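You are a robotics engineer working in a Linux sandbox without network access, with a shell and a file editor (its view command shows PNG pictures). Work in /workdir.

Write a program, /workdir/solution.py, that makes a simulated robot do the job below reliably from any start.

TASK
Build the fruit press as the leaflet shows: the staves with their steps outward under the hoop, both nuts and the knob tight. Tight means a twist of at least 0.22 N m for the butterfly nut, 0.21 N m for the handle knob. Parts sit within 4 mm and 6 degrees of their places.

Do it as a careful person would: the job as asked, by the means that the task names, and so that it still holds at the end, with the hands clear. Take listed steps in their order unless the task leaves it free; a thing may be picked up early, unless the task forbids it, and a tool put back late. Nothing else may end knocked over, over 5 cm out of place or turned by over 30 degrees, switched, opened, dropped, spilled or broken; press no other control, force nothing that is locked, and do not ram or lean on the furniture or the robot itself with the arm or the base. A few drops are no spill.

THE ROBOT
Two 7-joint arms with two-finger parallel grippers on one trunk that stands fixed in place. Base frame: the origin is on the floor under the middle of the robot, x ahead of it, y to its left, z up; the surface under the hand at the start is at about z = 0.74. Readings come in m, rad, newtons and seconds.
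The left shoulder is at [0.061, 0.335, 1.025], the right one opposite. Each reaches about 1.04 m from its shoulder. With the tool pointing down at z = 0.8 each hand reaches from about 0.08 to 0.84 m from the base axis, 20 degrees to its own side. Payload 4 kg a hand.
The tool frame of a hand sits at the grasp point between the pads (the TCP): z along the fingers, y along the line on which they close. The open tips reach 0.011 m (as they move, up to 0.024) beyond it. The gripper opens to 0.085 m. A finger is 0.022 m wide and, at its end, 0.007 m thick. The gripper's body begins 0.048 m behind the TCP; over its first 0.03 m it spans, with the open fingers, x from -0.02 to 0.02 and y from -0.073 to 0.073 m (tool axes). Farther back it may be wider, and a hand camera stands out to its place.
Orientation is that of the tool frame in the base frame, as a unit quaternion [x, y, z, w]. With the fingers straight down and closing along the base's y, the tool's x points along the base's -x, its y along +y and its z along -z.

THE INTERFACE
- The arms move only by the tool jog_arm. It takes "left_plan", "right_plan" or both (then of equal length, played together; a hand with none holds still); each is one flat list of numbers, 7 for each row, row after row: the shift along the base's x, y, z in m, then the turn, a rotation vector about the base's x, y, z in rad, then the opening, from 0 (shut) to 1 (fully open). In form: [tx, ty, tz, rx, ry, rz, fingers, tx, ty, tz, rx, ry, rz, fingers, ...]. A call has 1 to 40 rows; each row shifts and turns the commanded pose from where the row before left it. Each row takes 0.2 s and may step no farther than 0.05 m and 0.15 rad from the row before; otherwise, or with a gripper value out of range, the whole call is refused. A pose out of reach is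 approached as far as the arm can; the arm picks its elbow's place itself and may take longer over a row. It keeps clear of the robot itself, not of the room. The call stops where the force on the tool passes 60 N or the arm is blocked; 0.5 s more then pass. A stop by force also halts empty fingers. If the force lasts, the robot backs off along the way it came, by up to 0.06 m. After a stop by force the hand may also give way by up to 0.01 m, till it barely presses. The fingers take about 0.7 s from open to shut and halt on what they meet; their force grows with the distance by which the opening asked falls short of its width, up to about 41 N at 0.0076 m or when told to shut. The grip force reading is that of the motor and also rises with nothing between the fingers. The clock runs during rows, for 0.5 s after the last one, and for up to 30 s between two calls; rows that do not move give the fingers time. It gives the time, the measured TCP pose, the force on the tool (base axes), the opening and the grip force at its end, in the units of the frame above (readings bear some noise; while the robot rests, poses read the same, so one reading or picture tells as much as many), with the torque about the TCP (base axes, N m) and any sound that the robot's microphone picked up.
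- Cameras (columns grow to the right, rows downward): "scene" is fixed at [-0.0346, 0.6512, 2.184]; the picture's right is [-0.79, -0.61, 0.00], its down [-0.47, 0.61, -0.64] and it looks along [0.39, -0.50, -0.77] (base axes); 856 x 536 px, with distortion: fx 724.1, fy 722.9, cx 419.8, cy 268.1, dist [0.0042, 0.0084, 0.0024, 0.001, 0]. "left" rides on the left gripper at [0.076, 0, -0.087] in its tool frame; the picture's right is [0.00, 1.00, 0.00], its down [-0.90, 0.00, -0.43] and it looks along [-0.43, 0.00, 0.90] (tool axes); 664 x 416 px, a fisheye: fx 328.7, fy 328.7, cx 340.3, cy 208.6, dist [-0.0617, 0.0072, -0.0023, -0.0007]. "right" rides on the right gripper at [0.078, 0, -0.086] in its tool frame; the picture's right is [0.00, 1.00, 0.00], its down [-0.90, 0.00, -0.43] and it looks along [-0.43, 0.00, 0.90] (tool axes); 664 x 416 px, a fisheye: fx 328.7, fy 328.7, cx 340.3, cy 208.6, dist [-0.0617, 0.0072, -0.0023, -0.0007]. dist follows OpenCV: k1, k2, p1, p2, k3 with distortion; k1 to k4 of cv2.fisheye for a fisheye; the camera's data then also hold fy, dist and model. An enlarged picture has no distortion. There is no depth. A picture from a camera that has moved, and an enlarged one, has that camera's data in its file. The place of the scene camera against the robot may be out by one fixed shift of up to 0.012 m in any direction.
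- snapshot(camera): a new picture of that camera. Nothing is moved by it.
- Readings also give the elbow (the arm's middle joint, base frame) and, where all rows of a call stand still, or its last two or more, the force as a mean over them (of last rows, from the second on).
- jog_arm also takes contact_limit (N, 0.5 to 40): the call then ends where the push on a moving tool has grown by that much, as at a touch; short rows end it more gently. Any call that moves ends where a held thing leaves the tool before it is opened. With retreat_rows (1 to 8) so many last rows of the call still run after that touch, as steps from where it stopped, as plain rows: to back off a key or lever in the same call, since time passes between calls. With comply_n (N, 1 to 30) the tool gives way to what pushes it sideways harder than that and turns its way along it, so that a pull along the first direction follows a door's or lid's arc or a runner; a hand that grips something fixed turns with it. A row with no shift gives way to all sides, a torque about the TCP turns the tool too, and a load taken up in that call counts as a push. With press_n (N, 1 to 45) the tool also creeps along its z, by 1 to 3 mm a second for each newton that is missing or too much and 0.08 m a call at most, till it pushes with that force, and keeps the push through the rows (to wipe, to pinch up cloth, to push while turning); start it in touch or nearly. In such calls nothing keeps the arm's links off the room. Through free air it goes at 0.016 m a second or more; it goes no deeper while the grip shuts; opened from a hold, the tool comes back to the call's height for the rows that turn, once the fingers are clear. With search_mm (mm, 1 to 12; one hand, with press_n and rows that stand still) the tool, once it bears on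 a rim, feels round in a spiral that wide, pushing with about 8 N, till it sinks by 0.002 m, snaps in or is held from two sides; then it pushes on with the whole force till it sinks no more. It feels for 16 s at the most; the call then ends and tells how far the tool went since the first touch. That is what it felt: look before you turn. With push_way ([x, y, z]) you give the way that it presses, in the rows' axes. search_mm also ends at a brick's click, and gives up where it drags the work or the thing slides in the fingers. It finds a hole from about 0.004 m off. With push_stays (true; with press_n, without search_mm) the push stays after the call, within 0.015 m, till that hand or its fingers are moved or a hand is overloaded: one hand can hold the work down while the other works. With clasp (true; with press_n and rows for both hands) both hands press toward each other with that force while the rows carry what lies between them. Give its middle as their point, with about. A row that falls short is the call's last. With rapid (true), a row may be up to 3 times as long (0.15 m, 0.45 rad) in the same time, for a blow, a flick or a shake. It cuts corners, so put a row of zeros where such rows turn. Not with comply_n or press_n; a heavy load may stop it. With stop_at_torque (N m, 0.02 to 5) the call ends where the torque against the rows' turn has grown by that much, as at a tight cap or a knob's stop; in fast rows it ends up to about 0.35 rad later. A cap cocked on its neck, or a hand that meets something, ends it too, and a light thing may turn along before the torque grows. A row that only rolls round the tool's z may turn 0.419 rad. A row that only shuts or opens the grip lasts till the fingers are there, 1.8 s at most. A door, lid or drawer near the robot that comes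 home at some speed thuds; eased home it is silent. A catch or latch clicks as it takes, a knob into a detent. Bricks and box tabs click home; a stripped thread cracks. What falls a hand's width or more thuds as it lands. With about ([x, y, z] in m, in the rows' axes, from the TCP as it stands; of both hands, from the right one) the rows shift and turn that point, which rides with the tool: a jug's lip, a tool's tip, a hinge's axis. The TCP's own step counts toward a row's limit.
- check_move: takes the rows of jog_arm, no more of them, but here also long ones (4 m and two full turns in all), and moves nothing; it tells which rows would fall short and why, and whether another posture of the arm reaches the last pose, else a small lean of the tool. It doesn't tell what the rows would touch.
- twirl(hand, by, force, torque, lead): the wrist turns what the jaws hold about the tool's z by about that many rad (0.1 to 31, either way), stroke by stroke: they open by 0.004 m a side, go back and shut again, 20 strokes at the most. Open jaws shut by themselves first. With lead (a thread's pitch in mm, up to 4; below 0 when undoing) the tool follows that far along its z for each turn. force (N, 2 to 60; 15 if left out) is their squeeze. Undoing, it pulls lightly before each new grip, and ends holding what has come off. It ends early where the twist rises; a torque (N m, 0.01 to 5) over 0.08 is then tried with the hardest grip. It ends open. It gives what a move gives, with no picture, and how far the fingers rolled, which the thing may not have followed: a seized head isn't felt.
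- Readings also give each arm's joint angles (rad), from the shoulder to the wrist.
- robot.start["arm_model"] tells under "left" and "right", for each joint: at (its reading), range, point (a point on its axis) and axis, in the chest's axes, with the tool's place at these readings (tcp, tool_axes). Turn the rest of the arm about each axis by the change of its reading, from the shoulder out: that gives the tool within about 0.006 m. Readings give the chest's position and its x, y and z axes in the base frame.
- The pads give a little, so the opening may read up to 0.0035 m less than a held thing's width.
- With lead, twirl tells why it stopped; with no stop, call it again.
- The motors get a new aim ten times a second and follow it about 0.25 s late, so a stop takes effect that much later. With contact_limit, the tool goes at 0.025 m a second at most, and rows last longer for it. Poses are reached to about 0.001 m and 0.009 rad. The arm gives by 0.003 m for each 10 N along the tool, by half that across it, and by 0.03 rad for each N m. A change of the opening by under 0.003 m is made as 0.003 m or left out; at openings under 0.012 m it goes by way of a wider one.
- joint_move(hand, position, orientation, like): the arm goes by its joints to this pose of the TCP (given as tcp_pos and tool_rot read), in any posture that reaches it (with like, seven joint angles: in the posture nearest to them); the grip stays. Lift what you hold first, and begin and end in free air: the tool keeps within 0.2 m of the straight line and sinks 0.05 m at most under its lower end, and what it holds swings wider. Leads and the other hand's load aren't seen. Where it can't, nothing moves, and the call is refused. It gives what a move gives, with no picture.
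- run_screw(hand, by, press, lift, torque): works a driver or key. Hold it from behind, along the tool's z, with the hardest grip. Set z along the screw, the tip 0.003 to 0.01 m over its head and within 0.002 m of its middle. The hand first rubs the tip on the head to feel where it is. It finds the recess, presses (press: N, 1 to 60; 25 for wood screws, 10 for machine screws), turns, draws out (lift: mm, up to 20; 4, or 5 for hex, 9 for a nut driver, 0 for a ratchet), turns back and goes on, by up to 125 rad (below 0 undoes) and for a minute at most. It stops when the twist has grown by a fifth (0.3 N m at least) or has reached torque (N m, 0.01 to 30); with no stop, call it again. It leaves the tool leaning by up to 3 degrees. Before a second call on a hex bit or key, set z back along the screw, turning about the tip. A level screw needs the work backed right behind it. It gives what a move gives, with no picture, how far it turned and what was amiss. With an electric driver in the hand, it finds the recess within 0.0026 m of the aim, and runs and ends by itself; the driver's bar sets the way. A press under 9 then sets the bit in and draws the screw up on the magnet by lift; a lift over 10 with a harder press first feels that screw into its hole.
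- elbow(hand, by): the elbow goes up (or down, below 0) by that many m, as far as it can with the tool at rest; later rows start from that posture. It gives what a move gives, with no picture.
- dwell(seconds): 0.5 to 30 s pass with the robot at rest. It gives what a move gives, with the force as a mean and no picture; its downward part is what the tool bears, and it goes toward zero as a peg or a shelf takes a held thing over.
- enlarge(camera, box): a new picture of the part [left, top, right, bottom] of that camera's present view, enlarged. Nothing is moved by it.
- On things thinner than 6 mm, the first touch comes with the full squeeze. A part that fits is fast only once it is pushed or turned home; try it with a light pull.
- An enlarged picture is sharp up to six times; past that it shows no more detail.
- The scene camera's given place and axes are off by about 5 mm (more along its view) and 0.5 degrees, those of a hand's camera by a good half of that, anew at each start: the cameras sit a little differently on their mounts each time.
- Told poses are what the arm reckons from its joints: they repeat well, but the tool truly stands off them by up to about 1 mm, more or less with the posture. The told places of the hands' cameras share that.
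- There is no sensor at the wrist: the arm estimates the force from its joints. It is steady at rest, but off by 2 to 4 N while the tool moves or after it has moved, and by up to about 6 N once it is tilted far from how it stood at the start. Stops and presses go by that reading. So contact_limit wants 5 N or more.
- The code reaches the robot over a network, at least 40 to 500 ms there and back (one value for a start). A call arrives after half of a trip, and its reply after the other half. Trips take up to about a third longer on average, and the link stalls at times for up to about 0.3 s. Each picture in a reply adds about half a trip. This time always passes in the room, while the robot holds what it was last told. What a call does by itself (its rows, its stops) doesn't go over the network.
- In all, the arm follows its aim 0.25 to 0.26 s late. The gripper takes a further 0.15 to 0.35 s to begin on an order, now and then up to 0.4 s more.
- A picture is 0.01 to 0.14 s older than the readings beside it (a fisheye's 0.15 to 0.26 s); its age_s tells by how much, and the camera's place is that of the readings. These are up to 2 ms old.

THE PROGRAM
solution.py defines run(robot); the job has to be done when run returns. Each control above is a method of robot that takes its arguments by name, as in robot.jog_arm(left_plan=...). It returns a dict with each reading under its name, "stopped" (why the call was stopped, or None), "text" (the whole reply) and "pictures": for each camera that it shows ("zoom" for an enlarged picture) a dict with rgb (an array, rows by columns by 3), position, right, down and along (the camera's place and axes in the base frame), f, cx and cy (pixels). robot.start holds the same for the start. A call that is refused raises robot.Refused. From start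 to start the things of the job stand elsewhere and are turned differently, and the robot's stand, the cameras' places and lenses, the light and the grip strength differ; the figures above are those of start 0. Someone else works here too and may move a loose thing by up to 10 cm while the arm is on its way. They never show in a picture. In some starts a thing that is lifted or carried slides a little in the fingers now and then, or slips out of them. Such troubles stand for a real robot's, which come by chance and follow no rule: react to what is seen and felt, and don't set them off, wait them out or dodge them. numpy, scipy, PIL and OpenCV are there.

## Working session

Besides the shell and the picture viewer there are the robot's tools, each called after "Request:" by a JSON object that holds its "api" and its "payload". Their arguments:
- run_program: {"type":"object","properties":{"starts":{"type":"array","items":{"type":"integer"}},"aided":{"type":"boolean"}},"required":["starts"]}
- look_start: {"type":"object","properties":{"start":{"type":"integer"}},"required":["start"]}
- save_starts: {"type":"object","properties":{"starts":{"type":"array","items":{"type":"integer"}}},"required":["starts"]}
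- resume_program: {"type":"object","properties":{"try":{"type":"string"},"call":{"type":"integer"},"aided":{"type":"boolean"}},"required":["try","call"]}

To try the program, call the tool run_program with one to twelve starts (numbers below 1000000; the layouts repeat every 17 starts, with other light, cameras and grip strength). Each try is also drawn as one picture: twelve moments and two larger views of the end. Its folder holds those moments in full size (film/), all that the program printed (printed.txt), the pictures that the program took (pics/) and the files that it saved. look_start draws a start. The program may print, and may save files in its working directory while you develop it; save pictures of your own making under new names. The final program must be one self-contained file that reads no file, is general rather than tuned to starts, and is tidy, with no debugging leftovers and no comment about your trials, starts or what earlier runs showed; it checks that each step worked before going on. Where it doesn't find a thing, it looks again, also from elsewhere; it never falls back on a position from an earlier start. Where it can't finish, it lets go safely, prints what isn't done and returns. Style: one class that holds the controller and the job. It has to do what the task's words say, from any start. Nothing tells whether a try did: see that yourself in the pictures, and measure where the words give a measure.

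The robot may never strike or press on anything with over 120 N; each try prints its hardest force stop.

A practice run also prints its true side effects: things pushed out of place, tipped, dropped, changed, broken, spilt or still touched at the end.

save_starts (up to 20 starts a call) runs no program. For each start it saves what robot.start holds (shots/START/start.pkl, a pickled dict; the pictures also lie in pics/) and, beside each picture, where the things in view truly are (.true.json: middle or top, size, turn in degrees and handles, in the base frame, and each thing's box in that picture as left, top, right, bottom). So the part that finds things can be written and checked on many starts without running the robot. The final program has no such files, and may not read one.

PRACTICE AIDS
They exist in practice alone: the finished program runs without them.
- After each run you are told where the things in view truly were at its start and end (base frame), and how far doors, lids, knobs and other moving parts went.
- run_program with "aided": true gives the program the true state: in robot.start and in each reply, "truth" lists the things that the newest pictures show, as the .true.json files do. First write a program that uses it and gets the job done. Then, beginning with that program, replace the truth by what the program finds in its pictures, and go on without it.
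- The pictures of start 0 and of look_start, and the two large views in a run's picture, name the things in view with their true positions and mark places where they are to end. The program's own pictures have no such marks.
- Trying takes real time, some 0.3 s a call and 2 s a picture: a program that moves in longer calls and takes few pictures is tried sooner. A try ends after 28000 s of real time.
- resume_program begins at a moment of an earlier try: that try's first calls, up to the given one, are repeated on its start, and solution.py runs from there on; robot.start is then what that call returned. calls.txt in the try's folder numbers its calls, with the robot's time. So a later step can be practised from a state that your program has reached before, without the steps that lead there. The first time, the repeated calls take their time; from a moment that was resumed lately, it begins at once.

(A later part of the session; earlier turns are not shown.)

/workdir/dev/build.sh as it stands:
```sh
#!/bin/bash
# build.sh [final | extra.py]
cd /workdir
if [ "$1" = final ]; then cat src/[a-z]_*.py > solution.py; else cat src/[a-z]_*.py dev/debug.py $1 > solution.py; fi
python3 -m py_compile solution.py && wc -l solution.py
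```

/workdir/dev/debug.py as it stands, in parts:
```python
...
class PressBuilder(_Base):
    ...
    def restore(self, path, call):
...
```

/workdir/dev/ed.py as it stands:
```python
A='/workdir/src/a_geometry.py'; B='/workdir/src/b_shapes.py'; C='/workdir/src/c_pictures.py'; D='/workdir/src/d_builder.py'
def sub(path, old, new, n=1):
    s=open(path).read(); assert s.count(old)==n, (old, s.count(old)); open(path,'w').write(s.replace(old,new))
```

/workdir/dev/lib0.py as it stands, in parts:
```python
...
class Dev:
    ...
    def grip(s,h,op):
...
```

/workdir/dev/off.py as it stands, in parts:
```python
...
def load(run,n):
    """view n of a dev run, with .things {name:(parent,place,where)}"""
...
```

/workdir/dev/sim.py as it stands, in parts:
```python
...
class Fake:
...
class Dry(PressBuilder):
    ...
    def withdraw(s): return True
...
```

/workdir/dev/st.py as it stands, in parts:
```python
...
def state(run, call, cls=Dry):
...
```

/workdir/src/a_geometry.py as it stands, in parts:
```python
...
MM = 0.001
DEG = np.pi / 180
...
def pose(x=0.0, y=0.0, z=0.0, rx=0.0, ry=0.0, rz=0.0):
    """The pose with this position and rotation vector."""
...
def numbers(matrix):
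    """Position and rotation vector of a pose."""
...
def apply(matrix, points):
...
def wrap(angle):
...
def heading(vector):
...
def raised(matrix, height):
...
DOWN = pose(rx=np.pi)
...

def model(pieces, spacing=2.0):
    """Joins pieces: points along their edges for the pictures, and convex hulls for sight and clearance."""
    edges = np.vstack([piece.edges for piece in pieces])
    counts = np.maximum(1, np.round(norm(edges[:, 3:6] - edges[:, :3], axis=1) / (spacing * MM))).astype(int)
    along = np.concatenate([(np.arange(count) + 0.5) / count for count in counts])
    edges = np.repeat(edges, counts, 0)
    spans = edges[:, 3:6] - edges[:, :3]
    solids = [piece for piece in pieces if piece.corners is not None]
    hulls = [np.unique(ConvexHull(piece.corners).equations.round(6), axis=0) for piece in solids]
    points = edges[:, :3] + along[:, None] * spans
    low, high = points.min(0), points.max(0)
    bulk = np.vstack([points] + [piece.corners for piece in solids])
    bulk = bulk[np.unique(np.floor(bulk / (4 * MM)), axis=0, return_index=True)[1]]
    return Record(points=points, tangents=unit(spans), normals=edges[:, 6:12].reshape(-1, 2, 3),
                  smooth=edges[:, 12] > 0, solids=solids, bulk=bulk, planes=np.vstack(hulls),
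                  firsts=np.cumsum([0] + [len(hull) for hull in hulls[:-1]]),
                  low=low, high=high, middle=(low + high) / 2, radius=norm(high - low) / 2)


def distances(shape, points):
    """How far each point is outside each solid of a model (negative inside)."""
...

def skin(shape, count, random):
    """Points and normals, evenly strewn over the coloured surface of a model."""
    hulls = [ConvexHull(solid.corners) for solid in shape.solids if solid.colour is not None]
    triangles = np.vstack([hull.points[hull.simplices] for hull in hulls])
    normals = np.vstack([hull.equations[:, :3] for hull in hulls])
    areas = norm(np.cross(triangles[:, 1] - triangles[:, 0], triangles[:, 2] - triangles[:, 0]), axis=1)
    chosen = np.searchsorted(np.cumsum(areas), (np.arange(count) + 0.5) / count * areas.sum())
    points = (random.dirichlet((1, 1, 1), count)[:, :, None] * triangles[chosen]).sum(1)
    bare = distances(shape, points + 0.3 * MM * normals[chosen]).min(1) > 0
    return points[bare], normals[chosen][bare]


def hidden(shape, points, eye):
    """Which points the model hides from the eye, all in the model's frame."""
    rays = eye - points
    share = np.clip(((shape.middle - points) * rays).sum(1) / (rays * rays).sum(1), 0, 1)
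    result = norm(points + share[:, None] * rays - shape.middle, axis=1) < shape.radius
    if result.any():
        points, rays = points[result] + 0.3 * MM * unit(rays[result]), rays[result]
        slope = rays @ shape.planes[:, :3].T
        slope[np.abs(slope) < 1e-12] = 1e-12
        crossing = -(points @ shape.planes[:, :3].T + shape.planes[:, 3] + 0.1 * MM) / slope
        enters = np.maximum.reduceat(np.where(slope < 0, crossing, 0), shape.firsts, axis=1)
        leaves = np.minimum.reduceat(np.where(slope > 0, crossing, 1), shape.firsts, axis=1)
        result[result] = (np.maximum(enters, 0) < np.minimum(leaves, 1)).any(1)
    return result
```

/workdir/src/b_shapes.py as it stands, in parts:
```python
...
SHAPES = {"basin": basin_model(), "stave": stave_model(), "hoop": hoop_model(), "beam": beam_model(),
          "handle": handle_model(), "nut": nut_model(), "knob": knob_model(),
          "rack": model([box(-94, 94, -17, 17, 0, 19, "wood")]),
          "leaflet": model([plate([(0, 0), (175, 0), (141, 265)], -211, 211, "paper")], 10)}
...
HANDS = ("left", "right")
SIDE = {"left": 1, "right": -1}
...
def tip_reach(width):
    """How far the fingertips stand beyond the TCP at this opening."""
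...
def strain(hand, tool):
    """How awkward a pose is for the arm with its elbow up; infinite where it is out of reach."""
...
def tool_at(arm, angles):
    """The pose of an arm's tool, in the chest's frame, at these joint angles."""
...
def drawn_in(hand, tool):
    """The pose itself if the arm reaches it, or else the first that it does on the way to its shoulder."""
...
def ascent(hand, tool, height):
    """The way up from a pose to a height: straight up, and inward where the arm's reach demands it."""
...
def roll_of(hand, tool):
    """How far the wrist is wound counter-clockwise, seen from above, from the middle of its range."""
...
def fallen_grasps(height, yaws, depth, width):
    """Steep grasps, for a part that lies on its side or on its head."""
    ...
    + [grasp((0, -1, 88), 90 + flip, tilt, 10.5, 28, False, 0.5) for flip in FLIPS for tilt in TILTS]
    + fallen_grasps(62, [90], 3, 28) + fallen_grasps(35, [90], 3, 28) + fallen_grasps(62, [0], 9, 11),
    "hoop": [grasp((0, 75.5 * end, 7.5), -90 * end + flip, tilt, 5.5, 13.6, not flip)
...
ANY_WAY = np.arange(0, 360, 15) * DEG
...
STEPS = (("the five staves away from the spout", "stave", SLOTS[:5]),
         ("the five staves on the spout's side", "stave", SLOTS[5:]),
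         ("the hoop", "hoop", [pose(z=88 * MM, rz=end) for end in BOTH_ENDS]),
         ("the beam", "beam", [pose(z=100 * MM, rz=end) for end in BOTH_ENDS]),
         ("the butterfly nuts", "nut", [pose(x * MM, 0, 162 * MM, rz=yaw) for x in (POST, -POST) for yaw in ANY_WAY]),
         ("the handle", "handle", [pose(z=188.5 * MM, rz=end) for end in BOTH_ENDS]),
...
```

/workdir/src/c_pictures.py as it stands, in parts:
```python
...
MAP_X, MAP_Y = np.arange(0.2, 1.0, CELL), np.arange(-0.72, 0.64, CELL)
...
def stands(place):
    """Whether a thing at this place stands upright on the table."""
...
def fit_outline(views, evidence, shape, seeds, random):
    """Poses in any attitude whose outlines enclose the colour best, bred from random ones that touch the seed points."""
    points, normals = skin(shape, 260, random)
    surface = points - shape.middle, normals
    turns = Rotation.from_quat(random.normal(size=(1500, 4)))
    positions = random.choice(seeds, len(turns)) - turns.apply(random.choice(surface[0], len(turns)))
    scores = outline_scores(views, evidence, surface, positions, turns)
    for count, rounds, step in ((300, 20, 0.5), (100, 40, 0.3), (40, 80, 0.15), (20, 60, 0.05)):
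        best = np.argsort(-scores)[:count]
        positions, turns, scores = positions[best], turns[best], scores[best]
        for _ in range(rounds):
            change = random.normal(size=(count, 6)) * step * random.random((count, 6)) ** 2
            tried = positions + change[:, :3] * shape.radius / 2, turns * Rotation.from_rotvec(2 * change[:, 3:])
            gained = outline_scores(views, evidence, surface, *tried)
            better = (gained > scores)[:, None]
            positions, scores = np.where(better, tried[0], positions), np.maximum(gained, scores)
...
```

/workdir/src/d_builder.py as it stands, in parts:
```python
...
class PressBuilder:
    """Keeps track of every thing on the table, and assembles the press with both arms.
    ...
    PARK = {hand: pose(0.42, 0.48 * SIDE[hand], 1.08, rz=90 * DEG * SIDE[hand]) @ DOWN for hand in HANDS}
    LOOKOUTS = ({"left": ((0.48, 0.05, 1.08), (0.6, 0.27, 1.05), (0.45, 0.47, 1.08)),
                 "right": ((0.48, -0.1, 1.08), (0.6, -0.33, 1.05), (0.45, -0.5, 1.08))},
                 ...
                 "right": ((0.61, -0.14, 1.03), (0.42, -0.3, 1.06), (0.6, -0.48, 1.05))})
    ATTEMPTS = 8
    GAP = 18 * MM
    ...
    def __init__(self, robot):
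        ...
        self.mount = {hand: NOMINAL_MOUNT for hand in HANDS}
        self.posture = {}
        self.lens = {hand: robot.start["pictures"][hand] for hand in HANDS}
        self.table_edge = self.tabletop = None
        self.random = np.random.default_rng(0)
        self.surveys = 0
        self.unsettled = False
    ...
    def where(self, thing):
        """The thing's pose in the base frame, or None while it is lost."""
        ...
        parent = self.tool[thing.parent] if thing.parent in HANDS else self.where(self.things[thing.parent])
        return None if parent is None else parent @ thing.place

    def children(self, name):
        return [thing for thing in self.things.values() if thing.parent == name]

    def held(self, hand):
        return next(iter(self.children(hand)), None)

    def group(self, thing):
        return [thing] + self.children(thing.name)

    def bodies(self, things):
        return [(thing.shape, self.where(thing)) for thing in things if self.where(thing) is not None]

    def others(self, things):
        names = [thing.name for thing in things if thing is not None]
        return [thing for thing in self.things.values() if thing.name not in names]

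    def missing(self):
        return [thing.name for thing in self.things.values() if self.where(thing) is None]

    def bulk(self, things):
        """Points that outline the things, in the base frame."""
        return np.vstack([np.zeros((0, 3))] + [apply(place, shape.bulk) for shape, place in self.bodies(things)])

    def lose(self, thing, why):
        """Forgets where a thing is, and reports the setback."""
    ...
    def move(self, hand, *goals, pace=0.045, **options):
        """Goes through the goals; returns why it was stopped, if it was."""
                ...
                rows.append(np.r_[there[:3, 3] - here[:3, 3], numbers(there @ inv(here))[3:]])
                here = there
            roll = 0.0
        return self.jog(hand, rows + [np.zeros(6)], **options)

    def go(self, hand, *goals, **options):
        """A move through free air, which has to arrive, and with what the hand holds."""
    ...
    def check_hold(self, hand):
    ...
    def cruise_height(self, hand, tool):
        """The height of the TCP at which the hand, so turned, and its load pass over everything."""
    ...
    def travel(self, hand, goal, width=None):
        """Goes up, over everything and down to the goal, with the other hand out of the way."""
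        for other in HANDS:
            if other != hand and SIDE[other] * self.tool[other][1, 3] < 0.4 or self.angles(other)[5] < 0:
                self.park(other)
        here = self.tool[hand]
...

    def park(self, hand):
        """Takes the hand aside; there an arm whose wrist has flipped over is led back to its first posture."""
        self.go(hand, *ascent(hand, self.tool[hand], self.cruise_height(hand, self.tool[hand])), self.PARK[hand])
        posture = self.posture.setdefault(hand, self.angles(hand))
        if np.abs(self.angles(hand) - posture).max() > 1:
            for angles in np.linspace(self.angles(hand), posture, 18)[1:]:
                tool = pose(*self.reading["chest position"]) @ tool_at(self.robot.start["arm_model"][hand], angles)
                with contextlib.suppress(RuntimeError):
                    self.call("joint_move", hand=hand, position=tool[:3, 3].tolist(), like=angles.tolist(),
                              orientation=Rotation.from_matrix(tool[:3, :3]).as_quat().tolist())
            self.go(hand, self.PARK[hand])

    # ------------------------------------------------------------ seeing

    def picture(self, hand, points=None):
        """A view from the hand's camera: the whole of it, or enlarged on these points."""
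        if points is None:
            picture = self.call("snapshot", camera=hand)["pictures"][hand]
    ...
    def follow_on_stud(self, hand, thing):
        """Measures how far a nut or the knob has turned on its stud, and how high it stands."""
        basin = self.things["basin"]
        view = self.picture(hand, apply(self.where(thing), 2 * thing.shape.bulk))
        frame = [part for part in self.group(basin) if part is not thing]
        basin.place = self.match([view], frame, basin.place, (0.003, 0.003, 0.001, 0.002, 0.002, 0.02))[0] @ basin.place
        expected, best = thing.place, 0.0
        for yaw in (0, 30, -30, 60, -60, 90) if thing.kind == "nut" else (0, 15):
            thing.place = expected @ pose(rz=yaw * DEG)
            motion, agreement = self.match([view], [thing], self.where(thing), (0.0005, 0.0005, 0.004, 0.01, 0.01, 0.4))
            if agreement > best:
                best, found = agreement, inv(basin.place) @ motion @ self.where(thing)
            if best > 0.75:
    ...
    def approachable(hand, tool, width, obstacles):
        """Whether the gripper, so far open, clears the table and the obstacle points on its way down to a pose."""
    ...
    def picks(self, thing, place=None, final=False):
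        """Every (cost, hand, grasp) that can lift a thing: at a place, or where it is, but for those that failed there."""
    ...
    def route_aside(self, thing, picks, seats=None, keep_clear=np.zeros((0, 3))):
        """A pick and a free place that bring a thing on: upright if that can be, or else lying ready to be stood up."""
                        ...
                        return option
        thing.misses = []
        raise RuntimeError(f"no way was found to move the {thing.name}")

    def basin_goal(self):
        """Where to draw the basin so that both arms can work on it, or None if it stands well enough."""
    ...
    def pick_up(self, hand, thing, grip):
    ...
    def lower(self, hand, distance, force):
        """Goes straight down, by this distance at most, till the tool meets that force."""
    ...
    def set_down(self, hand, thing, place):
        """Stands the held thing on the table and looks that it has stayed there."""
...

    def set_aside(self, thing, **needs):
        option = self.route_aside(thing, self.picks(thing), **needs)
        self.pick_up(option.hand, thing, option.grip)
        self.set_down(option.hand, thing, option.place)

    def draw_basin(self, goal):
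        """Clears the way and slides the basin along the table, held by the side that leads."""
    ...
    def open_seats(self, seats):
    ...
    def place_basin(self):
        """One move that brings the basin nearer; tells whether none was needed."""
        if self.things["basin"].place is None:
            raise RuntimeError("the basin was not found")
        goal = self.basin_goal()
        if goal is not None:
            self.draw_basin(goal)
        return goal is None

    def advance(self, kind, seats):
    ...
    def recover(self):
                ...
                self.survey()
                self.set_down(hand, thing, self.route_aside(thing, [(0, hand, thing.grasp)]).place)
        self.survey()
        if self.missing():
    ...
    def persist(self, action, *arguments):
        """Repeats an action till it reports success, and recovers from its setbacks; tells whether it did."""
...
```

View /tmp/a.png

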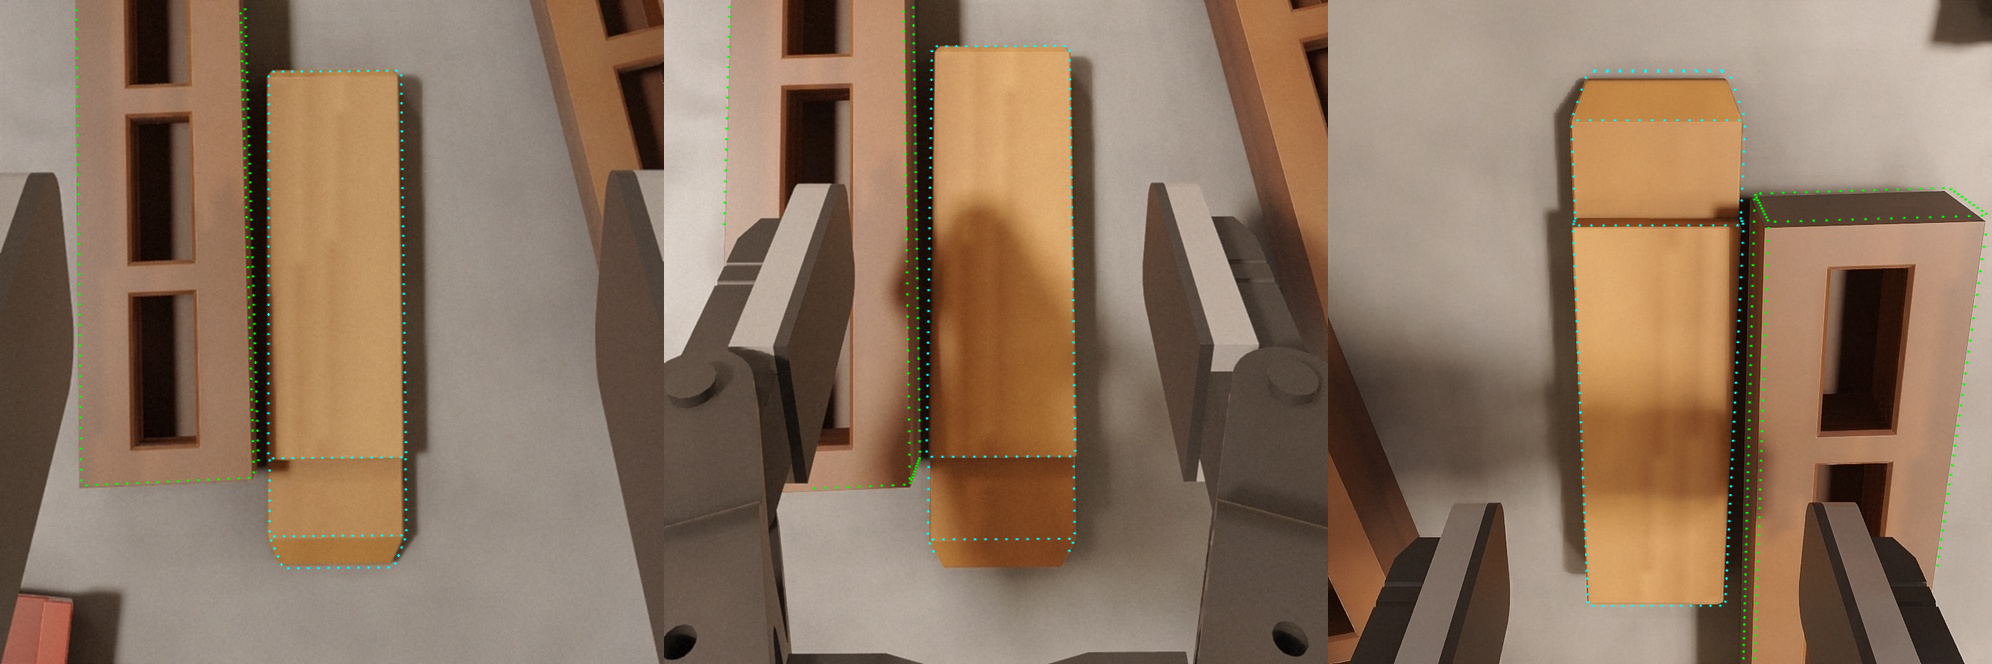

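```bash
cd /workdir/dev; python3 - <<'E'
from ed import *
sub(A,'''def model(pieces, spacing=2.0):
''','''def strewn(solids, spacing):
    """Points and their normals, strewn about this far apart over the coloured ones among the solids."""
    hulls = [ConvexHull(solid.corners) for solid in solids if solid.colour is not None]
    if not hulls:
        return np.zeros((2, 0, 3))
    triangles = np.vstack([hull.points[hull.simplices] for hull in hulls])
    normals = np.vstack([hull.equations[:, :3] for hull in hulls])
    areas = norm(np.cross(triangles[:, 1] - triangles[:, 0], triangles[:, 2] - triangles[:, 0]), axis=1) / 2
    chosen = np.searchsorted(np.cumsum(areas), np.arange(spacing ** 2 / 2, areas.sum(), spacing ** 2))
    shares = np.random.default_rng(0).dirichlet((1, 1, 1), len(chosen))
    return (shares[:, :, None] * triangles[chosen]).sum(1), normals[chosen]


def model(pieces, spacing=2.0):
''')
sub(A,'''    bulk = np.vstack([points] + [piece.corners for piece in solids])
''','''    bulk = np.vstack([points, *(piece.corners for piece in solids), strewn(solids, 3 * spacing * MM)[0]])
''')
s=open(A).read(); i=s.index('def skin('); j=s.index('def hidden(')
s=s[:i]+'''def skin(shape, count):
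    """About so many points and normals, strewn over the coloured surface of a model."""
    area = sum(ConvexHull(solid.corners).area for solid in shape.solids if solid.colour is not None)
    points, normals = strewn(shape.solids, np.sqrt(area / count))
    bare = distances(shape, points + 0.3 * MM * normals).min(1) > 0
    return points[bare], normals[bare]


'''+s[j:]
open(A,'w').write(s)
sub(C,'skin(shape, 260, random)','skin(shape, 260)')
sub(B,'''    + fallen_grasps(62, [90], 3, 28) + fallen_grasps(35, [90], 3, 28) + fallen_grasps(62, [0], 9, 11),''',
'''    + [grip for height in (12, 35, 62, 85) for grip in fallen_grasps(height, [90], 3, 28)]
    + fallen_grasps(62, [0], 9, 11),''')
# posture
sub(D,'''        self.posture = {}
''','')
sub(D,'''    LOOKOUTS = (''','''    PARKED_JOINTS = np.array([-0.3, 0.19, 0.1, 1.53, -0.02, 1.42, -1.15])
    LOOKOUTS = (''')
sub(D,'''    ATTEMPTS = 8''','''    ATTEMPTS = 12''')
s=open(D).read(); i=s.index('    def park('); j=s.index('    # ------------------------------------------------------------ seeing')
s=s[:i]+'''    def park(self, hand):
        """Takes the hand aside; an arm that has got into an odd posture is led back by its joints."""
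        way_up = ascent(hand, self.tool[hand], self.cruise_height(hand, self.tool[hand]))
        stopped = self.move(hand, *way_up, self.PARK[hand])
        self.check_hold(hand)
        if stopped:
            raise RuntimeError(f"the {hand} hand was stopped: {stopped}")
        oddness = np.abs(self.angles(hand) - self.PARKED_JOINTS).max()
        if oddness > 1:
            for angles in np.linspace(self.angles(hand), self.PARKED_JOINTS, int(oddness / 0.15) + 2)[1:]:
                tool = pose(*self.reading["chest position"]) @ tool_at(self.robot.start["arm_model"][hand], angles)
                with contextlib.suppress(RuntimeError):
                    self.call("joint_move", hand=hand, position=tool[:3, 3].tolist(), like=angles.tolist(),
                              orientation=Rotation.from_matrix(tool[:3, :3]).as_quat().tolist())
        self.go(hand, self.PARK[hand])

'''+s[j:]
open(D,'w').write(s)
sub(D,'''            if other != hand and SIDE[other] * self.tool[other][1, 3] < 0.4 or self.angles(other)[5] < 0:
''','''            flipped = self.angles(other)[[1, 5]].min() < 0
            if flipped or (other != hand and SIDE[other] * self.tool[other][1, 3] < 0.4):
''')
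sub(D,'''                here = there
            roll = 0.0
''','''                here, roll = there, roll + wrap(roll_of(hand, there) - roll)
''')
# basin
sub(D,'''        self.table_edge = self.tabletop = None
''','''        self.table_edge = self.tabletop = None
        self.berth = np.zeros(2)
''')
sub(D,'''        if self.things["basin"].place is None:
            raise RuntimeError("the basin was not found")
        goal = self.basin_goal()
        if goal is not None:
            self.draw_basin(goal)
        return goal is None
''','''        basin = self.things["basin"]
        if basin.place is None:
            raise RuntimeError("the basin was not found")
        goal = self.basin_goal() if norm(basin.place[:2, 3] - self.berth) > 0.02 else None
        if goal is not None and self.picks(basin):
            self.draw_basin(goal)
            return False
        self.berth = basin.place[:2, 3]
        return True
''')
# sliding
sub(D,'''        thing.misses = []
        raise RuntimeError(f"no way was found to move the {thing.name}")
''','''        return None

    def route_into_open(self, thing):
        """A hand, its pose with shut fingers on a hemmed-in part, and the shift that frees the part best; or None."""
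        place, outline, obstacles = self.where(thing), self.bulk([thing]), self.bulk(self.others([thing]))
        crowd = KDTree(obstacles)
        room = min(crowd.query(outline)[0].min() - 1.5 * MM, 0.004)
        middle = apply(place, thing.shape.middle)
        top = outline[norm((outline - middle)[:, :2], axis=1) < 0.012, 2].max(initial=middle[2])
        tools = [pose(*middle[:2], top + tip_reach(0.0), rz=yaw) @ DOWN for yaw in ANY_WAY[::2]]
        options = []
        for length, way in itertools.product((0.02, 0.04, 0.07), ANY_WAY[::2]):
            shift = pose(length * np.cos(way), length * np.sin(way))
            track = np.vstack([outline + share * shift[:3, 3] for share in np.linspace(0, 1, 8)])
            if crowd.query(track)[0].min() > room and track[:, 0].min() > self.table_edge + 0.01:
                ease = sum(np.exp(-cost) for cost, _, _ in self.picks(thing, shift @ place)) / (length + 0.05)
                options += [Record(cost=strain(hand, tool) + strain(hand, shift @ tool) - np.log(ease), hand=hand,
                                   tool=tool, shift=shift) for hand in HANDS for tool in tools if ease > 0]
        for option in sorted(options, key=lambda option: option.cost):
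            if np.isfinite(option.cost) and all(self.approachable(option.hand, tool, 0.0, obstacles)
                                                for tool in (option.tool, option.shift @ option.tool)):
                return option
        return None
''')
sub(D,'''    def set_aside(self, thing, **needs):
        option = self.route_aside(thing, self.picks(thing), **needs)
        self.pick_up(option.hand, thing, option.grip)
        self.set_down(option.hand, thing, option.place)
''','''    def slide_clear(self, thing):
        """Presses the shut fingers on a part that can't be grasped where it lies, and slides it into the open."""
        option = self.route_into_open(thing)
        thing.misses = []
        if option is None:
            raise RuntimeError(f"no way was found to move the {thing.name}")
        hand = option.hand
        self.travel(hand, raised(option.tool, 0.012), 0.0)
        self.lower(hand, 0.018, 5)
        self.move(hand, option.shift @ self.tool[hand], pace=0.004)
        self.go(hand, drawn_in(hand, raised(self.tool[hand], 0.04)), pace=0.02)
        thing.haunts, thing.parent, thing.place = [self.where(thing)], None, option.shift @ self.where(thing)
        self.lose(thing, "had to be slid clear")

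    def set_aside(self, thing, **needs):
        option = self.route_aside(thing, self.picks(thing), **needs)
        if option is None:
            self.slide_clear(thing)
        else:
            self.pick_up(option.hand, thing, option.grip)
            self.set_down(option.hand, thing, option.place)
''')
sub(D,'''                self.set_down(hand, thing, self.route_aside(thing, [(0, hand, thing.grasp)]).place)
''','''                option = self.route_aside(thing, [(0, hand, thing.grasp)])
                if option is None:
                    raise RuntimeError(f"there is no room for the {thing.name}")
                self.set_down(hand, thing, option.place)
''')
E
python3 - <<'E'
from st import *
print({k:len(s.bulk) for k,s in SHAPES.items()})
for h in HANDS: print(numbers(pose(0,0,1.0247)@tool_at(Fake.start['arm_model'][h], PressBuilder.PARKED_JOINTS))*100, numbers(PressBuilder.PARK[h])*100)
for run,call,name,P in (('036_start53',270,'stave 10',None),('031_start2',-1,'stave 7',pose(0.685,0.132,0.744,-1.569,-0.091,0.09)),('031_start12',303,'stave 6',None)):
    b = state(run, call); t=b.things[name]; t.misses=[]
    if P is not None: t.place=P
    t0=time.time(); ps=b.picks(t); print(len(ps), time.time()-t0)
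    o=b.route_aside(t, ps, seats=STEPS[1][2]); 
    if o: print(o.hand, round(o.cost,2), round(np.arccos(-o.grip.place[2,2])/DEG), o.grip.place[:3,3]*1000, o.grip.opening, numbers(o.place).round(2), stands(o.place))
    t0=time.time(); o=b.route_into_open(t); print('slide', o and (o.hand, o.cost, numbers(o.tool)*100, o.shift[:2,3]*1000), time.time()-t0)
E
```

```text
{'basin': 3145, 'stave': 292, 'hoop': 704, 'beam': 1915, 'handle': 487, 'nut': 116, 'knob': 188, 'rack': 608, 'leaflet': 673}
[ 42.46  47.41 108.17 224.19 219.84   0.33] [ 42.    48.   108.   222.14 222.14   0.  ]
[  42.46  -47.41  108.18 -224.17  219.84   -0.34] [  42.    -48.    108.    222.14 -222.14   -0.  ]
0 0.16928815841674805
slide ('left', np.float64(-3.4471764017947386), array([ 65.88,  10.74,  77.59, 303.45, -81.31,  -0.  ]), array([ 20.  , -34.64])) 2.0805838108062744
0 0.10017967224121094
slide None 0.5863034725189209
10 0.09911370277404785
left 0.96 90 [-0.02 21.94 11.99] 0.046 [ 0.71  0.16  0.75  1.21 -1.21 -1.21] False
slide ('left', np.float64(-4.037675036090277), array([ 54.06,  19.83,  77.34, 303.45,  81.31,   0.  ]), array([-34.64, -20.  ])) 3.283114194869995
```

```bash
cd /workdir/dev; python3 - <<'E'
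from st import *
b = state('031_start2', -1); t=b.things['stave 7']; t.misses=[]; t.place=pose(0.685,0.132,0.744,-1.569,-0.091,0.09)
for x in b.things.values():
    if x.parent!='basin': print(x.name, x.parent, None if b.where(x) is None else numbers(b.where(x))*1000)
outline, obstacles = b.bulk([t]), b.bulk(b.others([t])); crowd=KDTree(obstacles); print(crowd.query(outline)[0].min())
for length in (.02,.04,.07):
  for way in ANY_WAY[::2]:
    shift = pose(length * np.cos(way), length * np.sin(way))
    track = np.vstack([outline + share * shift[:3, 3] for share in np.linspace(0, 1, 8)])
    d=crowd.query(track)[0].min()
    if d>0.002: print(length, round(way/DEG), round(d*1000,1), len(b.picks(t, shift@t.place)))
E
```

```text
leaflet None [870.23 -73.19 740.06  -0.14   0.06 -54.06]
basin None [ 551.18  -50.54  739.14    0.32    0.06 2918.88]
beam None [ 718.15 -398.71  739.09   -0.11    0.07 1373.04]
rack 1 None [ 632.19  175.75  739.6    -0.07   -0.1  1447.6 ]
rack 2 None [ 729.32  170.29  739.34   -0.08   -0.23 1626.31]
hoop None [ 496.25  149.63  738.19   -0.06   -0.08 1517.29]
handle None [ 550.62 -432.62  740.16   -0.     -0.08 2449.02]
nut 1 None [ 434.61 -467.16  739.98   -0.      0.02  524.41]
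nut 2 None [ 429.28 -112.8   739.8     0.01    0.01  559.72]
knob None [ 446.5  -403.29  739.61   -0.01    0.    -79.53]
stave 3 None None
stave 4 None None
stave 7 None [  685.   132.   744. -1569.   -91.    90.]
0.005983966813827896
0.02 60 4.6 0
0.02 90 3.2 0
0.02 270 6.0 0
0.02 300 6.0 0
0.04 270 6.0 0
0.07 270 6.0 0
```

```bash
cd /workdir/dev; python3 - <<'E'
from ed import *
sub(D,'''itertools.product((0.02, 0.04, 0.07), ANY_WAY[::2]):''','''itertools.product((0.025, 0.05, 0.09, 0.14), heading(place[:3, 2]) + ANY_WAY[::2]):''')
sub(D,'''for share in np.linspace(0, 1, 8)])
            if crowd''','''for share in np.linspace(0, 1, 12)])
            if crowd''')
E
python3 - <<'E'
from st import *
for run,call,name,P in (('036_start53',270,'stave 10',None),('031_start2',-1,'stave 7',pose(0.685,0.132,0.744,-1.569,-0.091,0.09)),('031_start12',303,'stave 6',None)):
    b = state(run, call); t=b.things[name]; t.misses=[]
    if P is not None: t.place=P
    t0=time.time(); o=b.route_into_open(t); print('slide', o and (o.hand, o.cost, numbers(o.tool)*100, o.shift[:2,3]*1000), time.time()-t0)
E
python3 sim.py | grep -v built | cut -c1-200
cd ..; cat > dev/x.py <<'E'
def MAIN(b):
    b.restore("/workdir/runs/036_start53/states.pkl", 270)
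    b.robot.start.setdefault("arm_model", pickle.load(open("/workdir/shots/0/start.pkl", "rb"))["arm_model"])
    b.reading.setdefault("chest position", [0, 0, 1.0247])
    b.things["stave 10"].misses = []; b.berth = b.things["basin"].place[:2, 3]
    b.tabletop = (MAP_X > b.table_edge + 0.004)[:, None] & (np.abs(MAP_Y) < 0.55)
    b.persist(b.advance, "stave", b.open_seats(STEPS[1][2]))
    b.withdraw()
E
dev/build.sh dev/x.py
```

```text
slide ('left', np.float64(-3.2817235366502695), array([ 65.88,  10.74,  77.59, 303.45, -81.31,  -0.  ]), array([ 17.64, -46.79])) 2.4082000255584717
slide ('left', np.float64(-2.108941095472934), array([ 67.91,  18.27,  77.37, 303.45, -81.31,  -0.  ]), array([  16.1 , -139.07])) 0.6625738143920898
slide ('left', np.float64(-3.9674454431705892), array([ 54.06,  19.83,  77.34, 303.45,  81.31,   0.  ]), array([-21.42, -12.9 ])) 3.5923874378204346
1722 solution.py
Traceback (most recent call last):
  File "/workdir/dev/sim.py", line 44, in <module>
    b=world(s); t0=time.time(); b.run()
                                ~~~~~^^
  File "<string>", line 902, in run
  File "<string>", line 878, in persist
  File "<string>", line 832, in advance
  File "<string>", line 645, in set_aside
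  File "<string>", line 635, in slide_clear
  File "<string>", line 165, in travel
  File "<string>", line 186, in park
  File "<string>", line 98, in call
AttributeError: 'Fake' object has no attribute 'joint_move'
```

Request:
{"api": "resume_program", "payload": {"try": "036_start53", "call": 270}}

```text
start 53: the program ran to its end; ended at 869 s after 122 calls; force stops 0; side effects: none; picture: runs/038_start53/film.png
truly, at the start (base frame, m): press basin middle [0.61, -0.085, 0.829], turned 161.0 degrees; stave middle [0.642, 0.247, 0.796], turned 83.0 degrees; stave middle [0.638, 0.211, 0.796], turned 83.0 degrees; stave middle [0.634, 0.175, 0.796], turned 83.0 degrees; stave middle [0.629, 0.14, 0.796], turned 83.0 degrees; stave middle [0.625, 0.104, 0.796], turned 83.0 degrees; stave middle [0.726, 0.242, 0.796], turned 93.0 degrees; stave middle [0.728, 0.206, 0.796], turned 93.0 degrees; stave middle [0.73, 0.17, 0.796], turned 93.0 degrees; stave middle [0.732, 0.134, 0.796], turned 93.0 degrees; stave middle [0.734, 0.098, 0.796], turned 93.0 degrees; hoop middle [0.496, 0.15, 0.748], turned -93.0 degrees; press beam middle [0.717, -0.399, 0.796], turned -101.0 degrees; press handle middle [0.55, -0.433, 0.746], turned 140.0 degrees; butterfly nut middle [0.435, -0.468, 0.75], turned -147.0 degrees; butterfly nut middle [0.43, -0.113, 0.75], turned 34.0 degrees
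truly, at the end (base frame, m): press basin middle [0.559, -0.032, 0.829], turned 165.0 degrees; stave middle [0.535, 0.005, 0.8], turned 21.0 degrees; stave middle [0.602, -0.077, 0.8], turned -123.0 degrees; stave middle [0.61, -0.043, 0.8], turned -87.0 degrees; stave middle [0.569, 0.007, 0.8], turned -15.0 degrees; stave middle [0.598, -0.012, 0.8], turned -51.0 degrees; stave middle [0.509, -0.017, 0.8], turned 57.0 degrees; stave middle [0.576, -0.098, 0.8], turned -159.0 degrees; stave middle [0.5, -0.05, 0.8], turned 93.0 degrees; stave middle [0.541, -0.1, 0.8], turned 165.0 degrees; stave middle [0.512, -0.082, 0.8], turned 129.0 degrees; hoop middle [0.496, 0.15, 0.748], turned -93.0 degrees; press beam middle [0.717, -0.399, 0.796], turned -101.0 degrees; press handle middle [0.55, -0.433, 0.746], turned 140.0 degrees; butterfly nut middle [0.435, -0.468, 0.75], turned -147.0 degrees; butterfly nut middle [0.43, -0.113, 0.75], turned 34.0 degrees
Setback: the stave 10 had to be slid clear.
Setback: the stave 10 had to be slid clear.
```

```bash
cd /workdir; grep -v "    v[0-9]" runs/037_start53/log.txt | sed 's/{.position.*}//' | cut -c1-170 | head -70
```

```text
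grep: runs/037_start53/log.txt: No such file or directory
```

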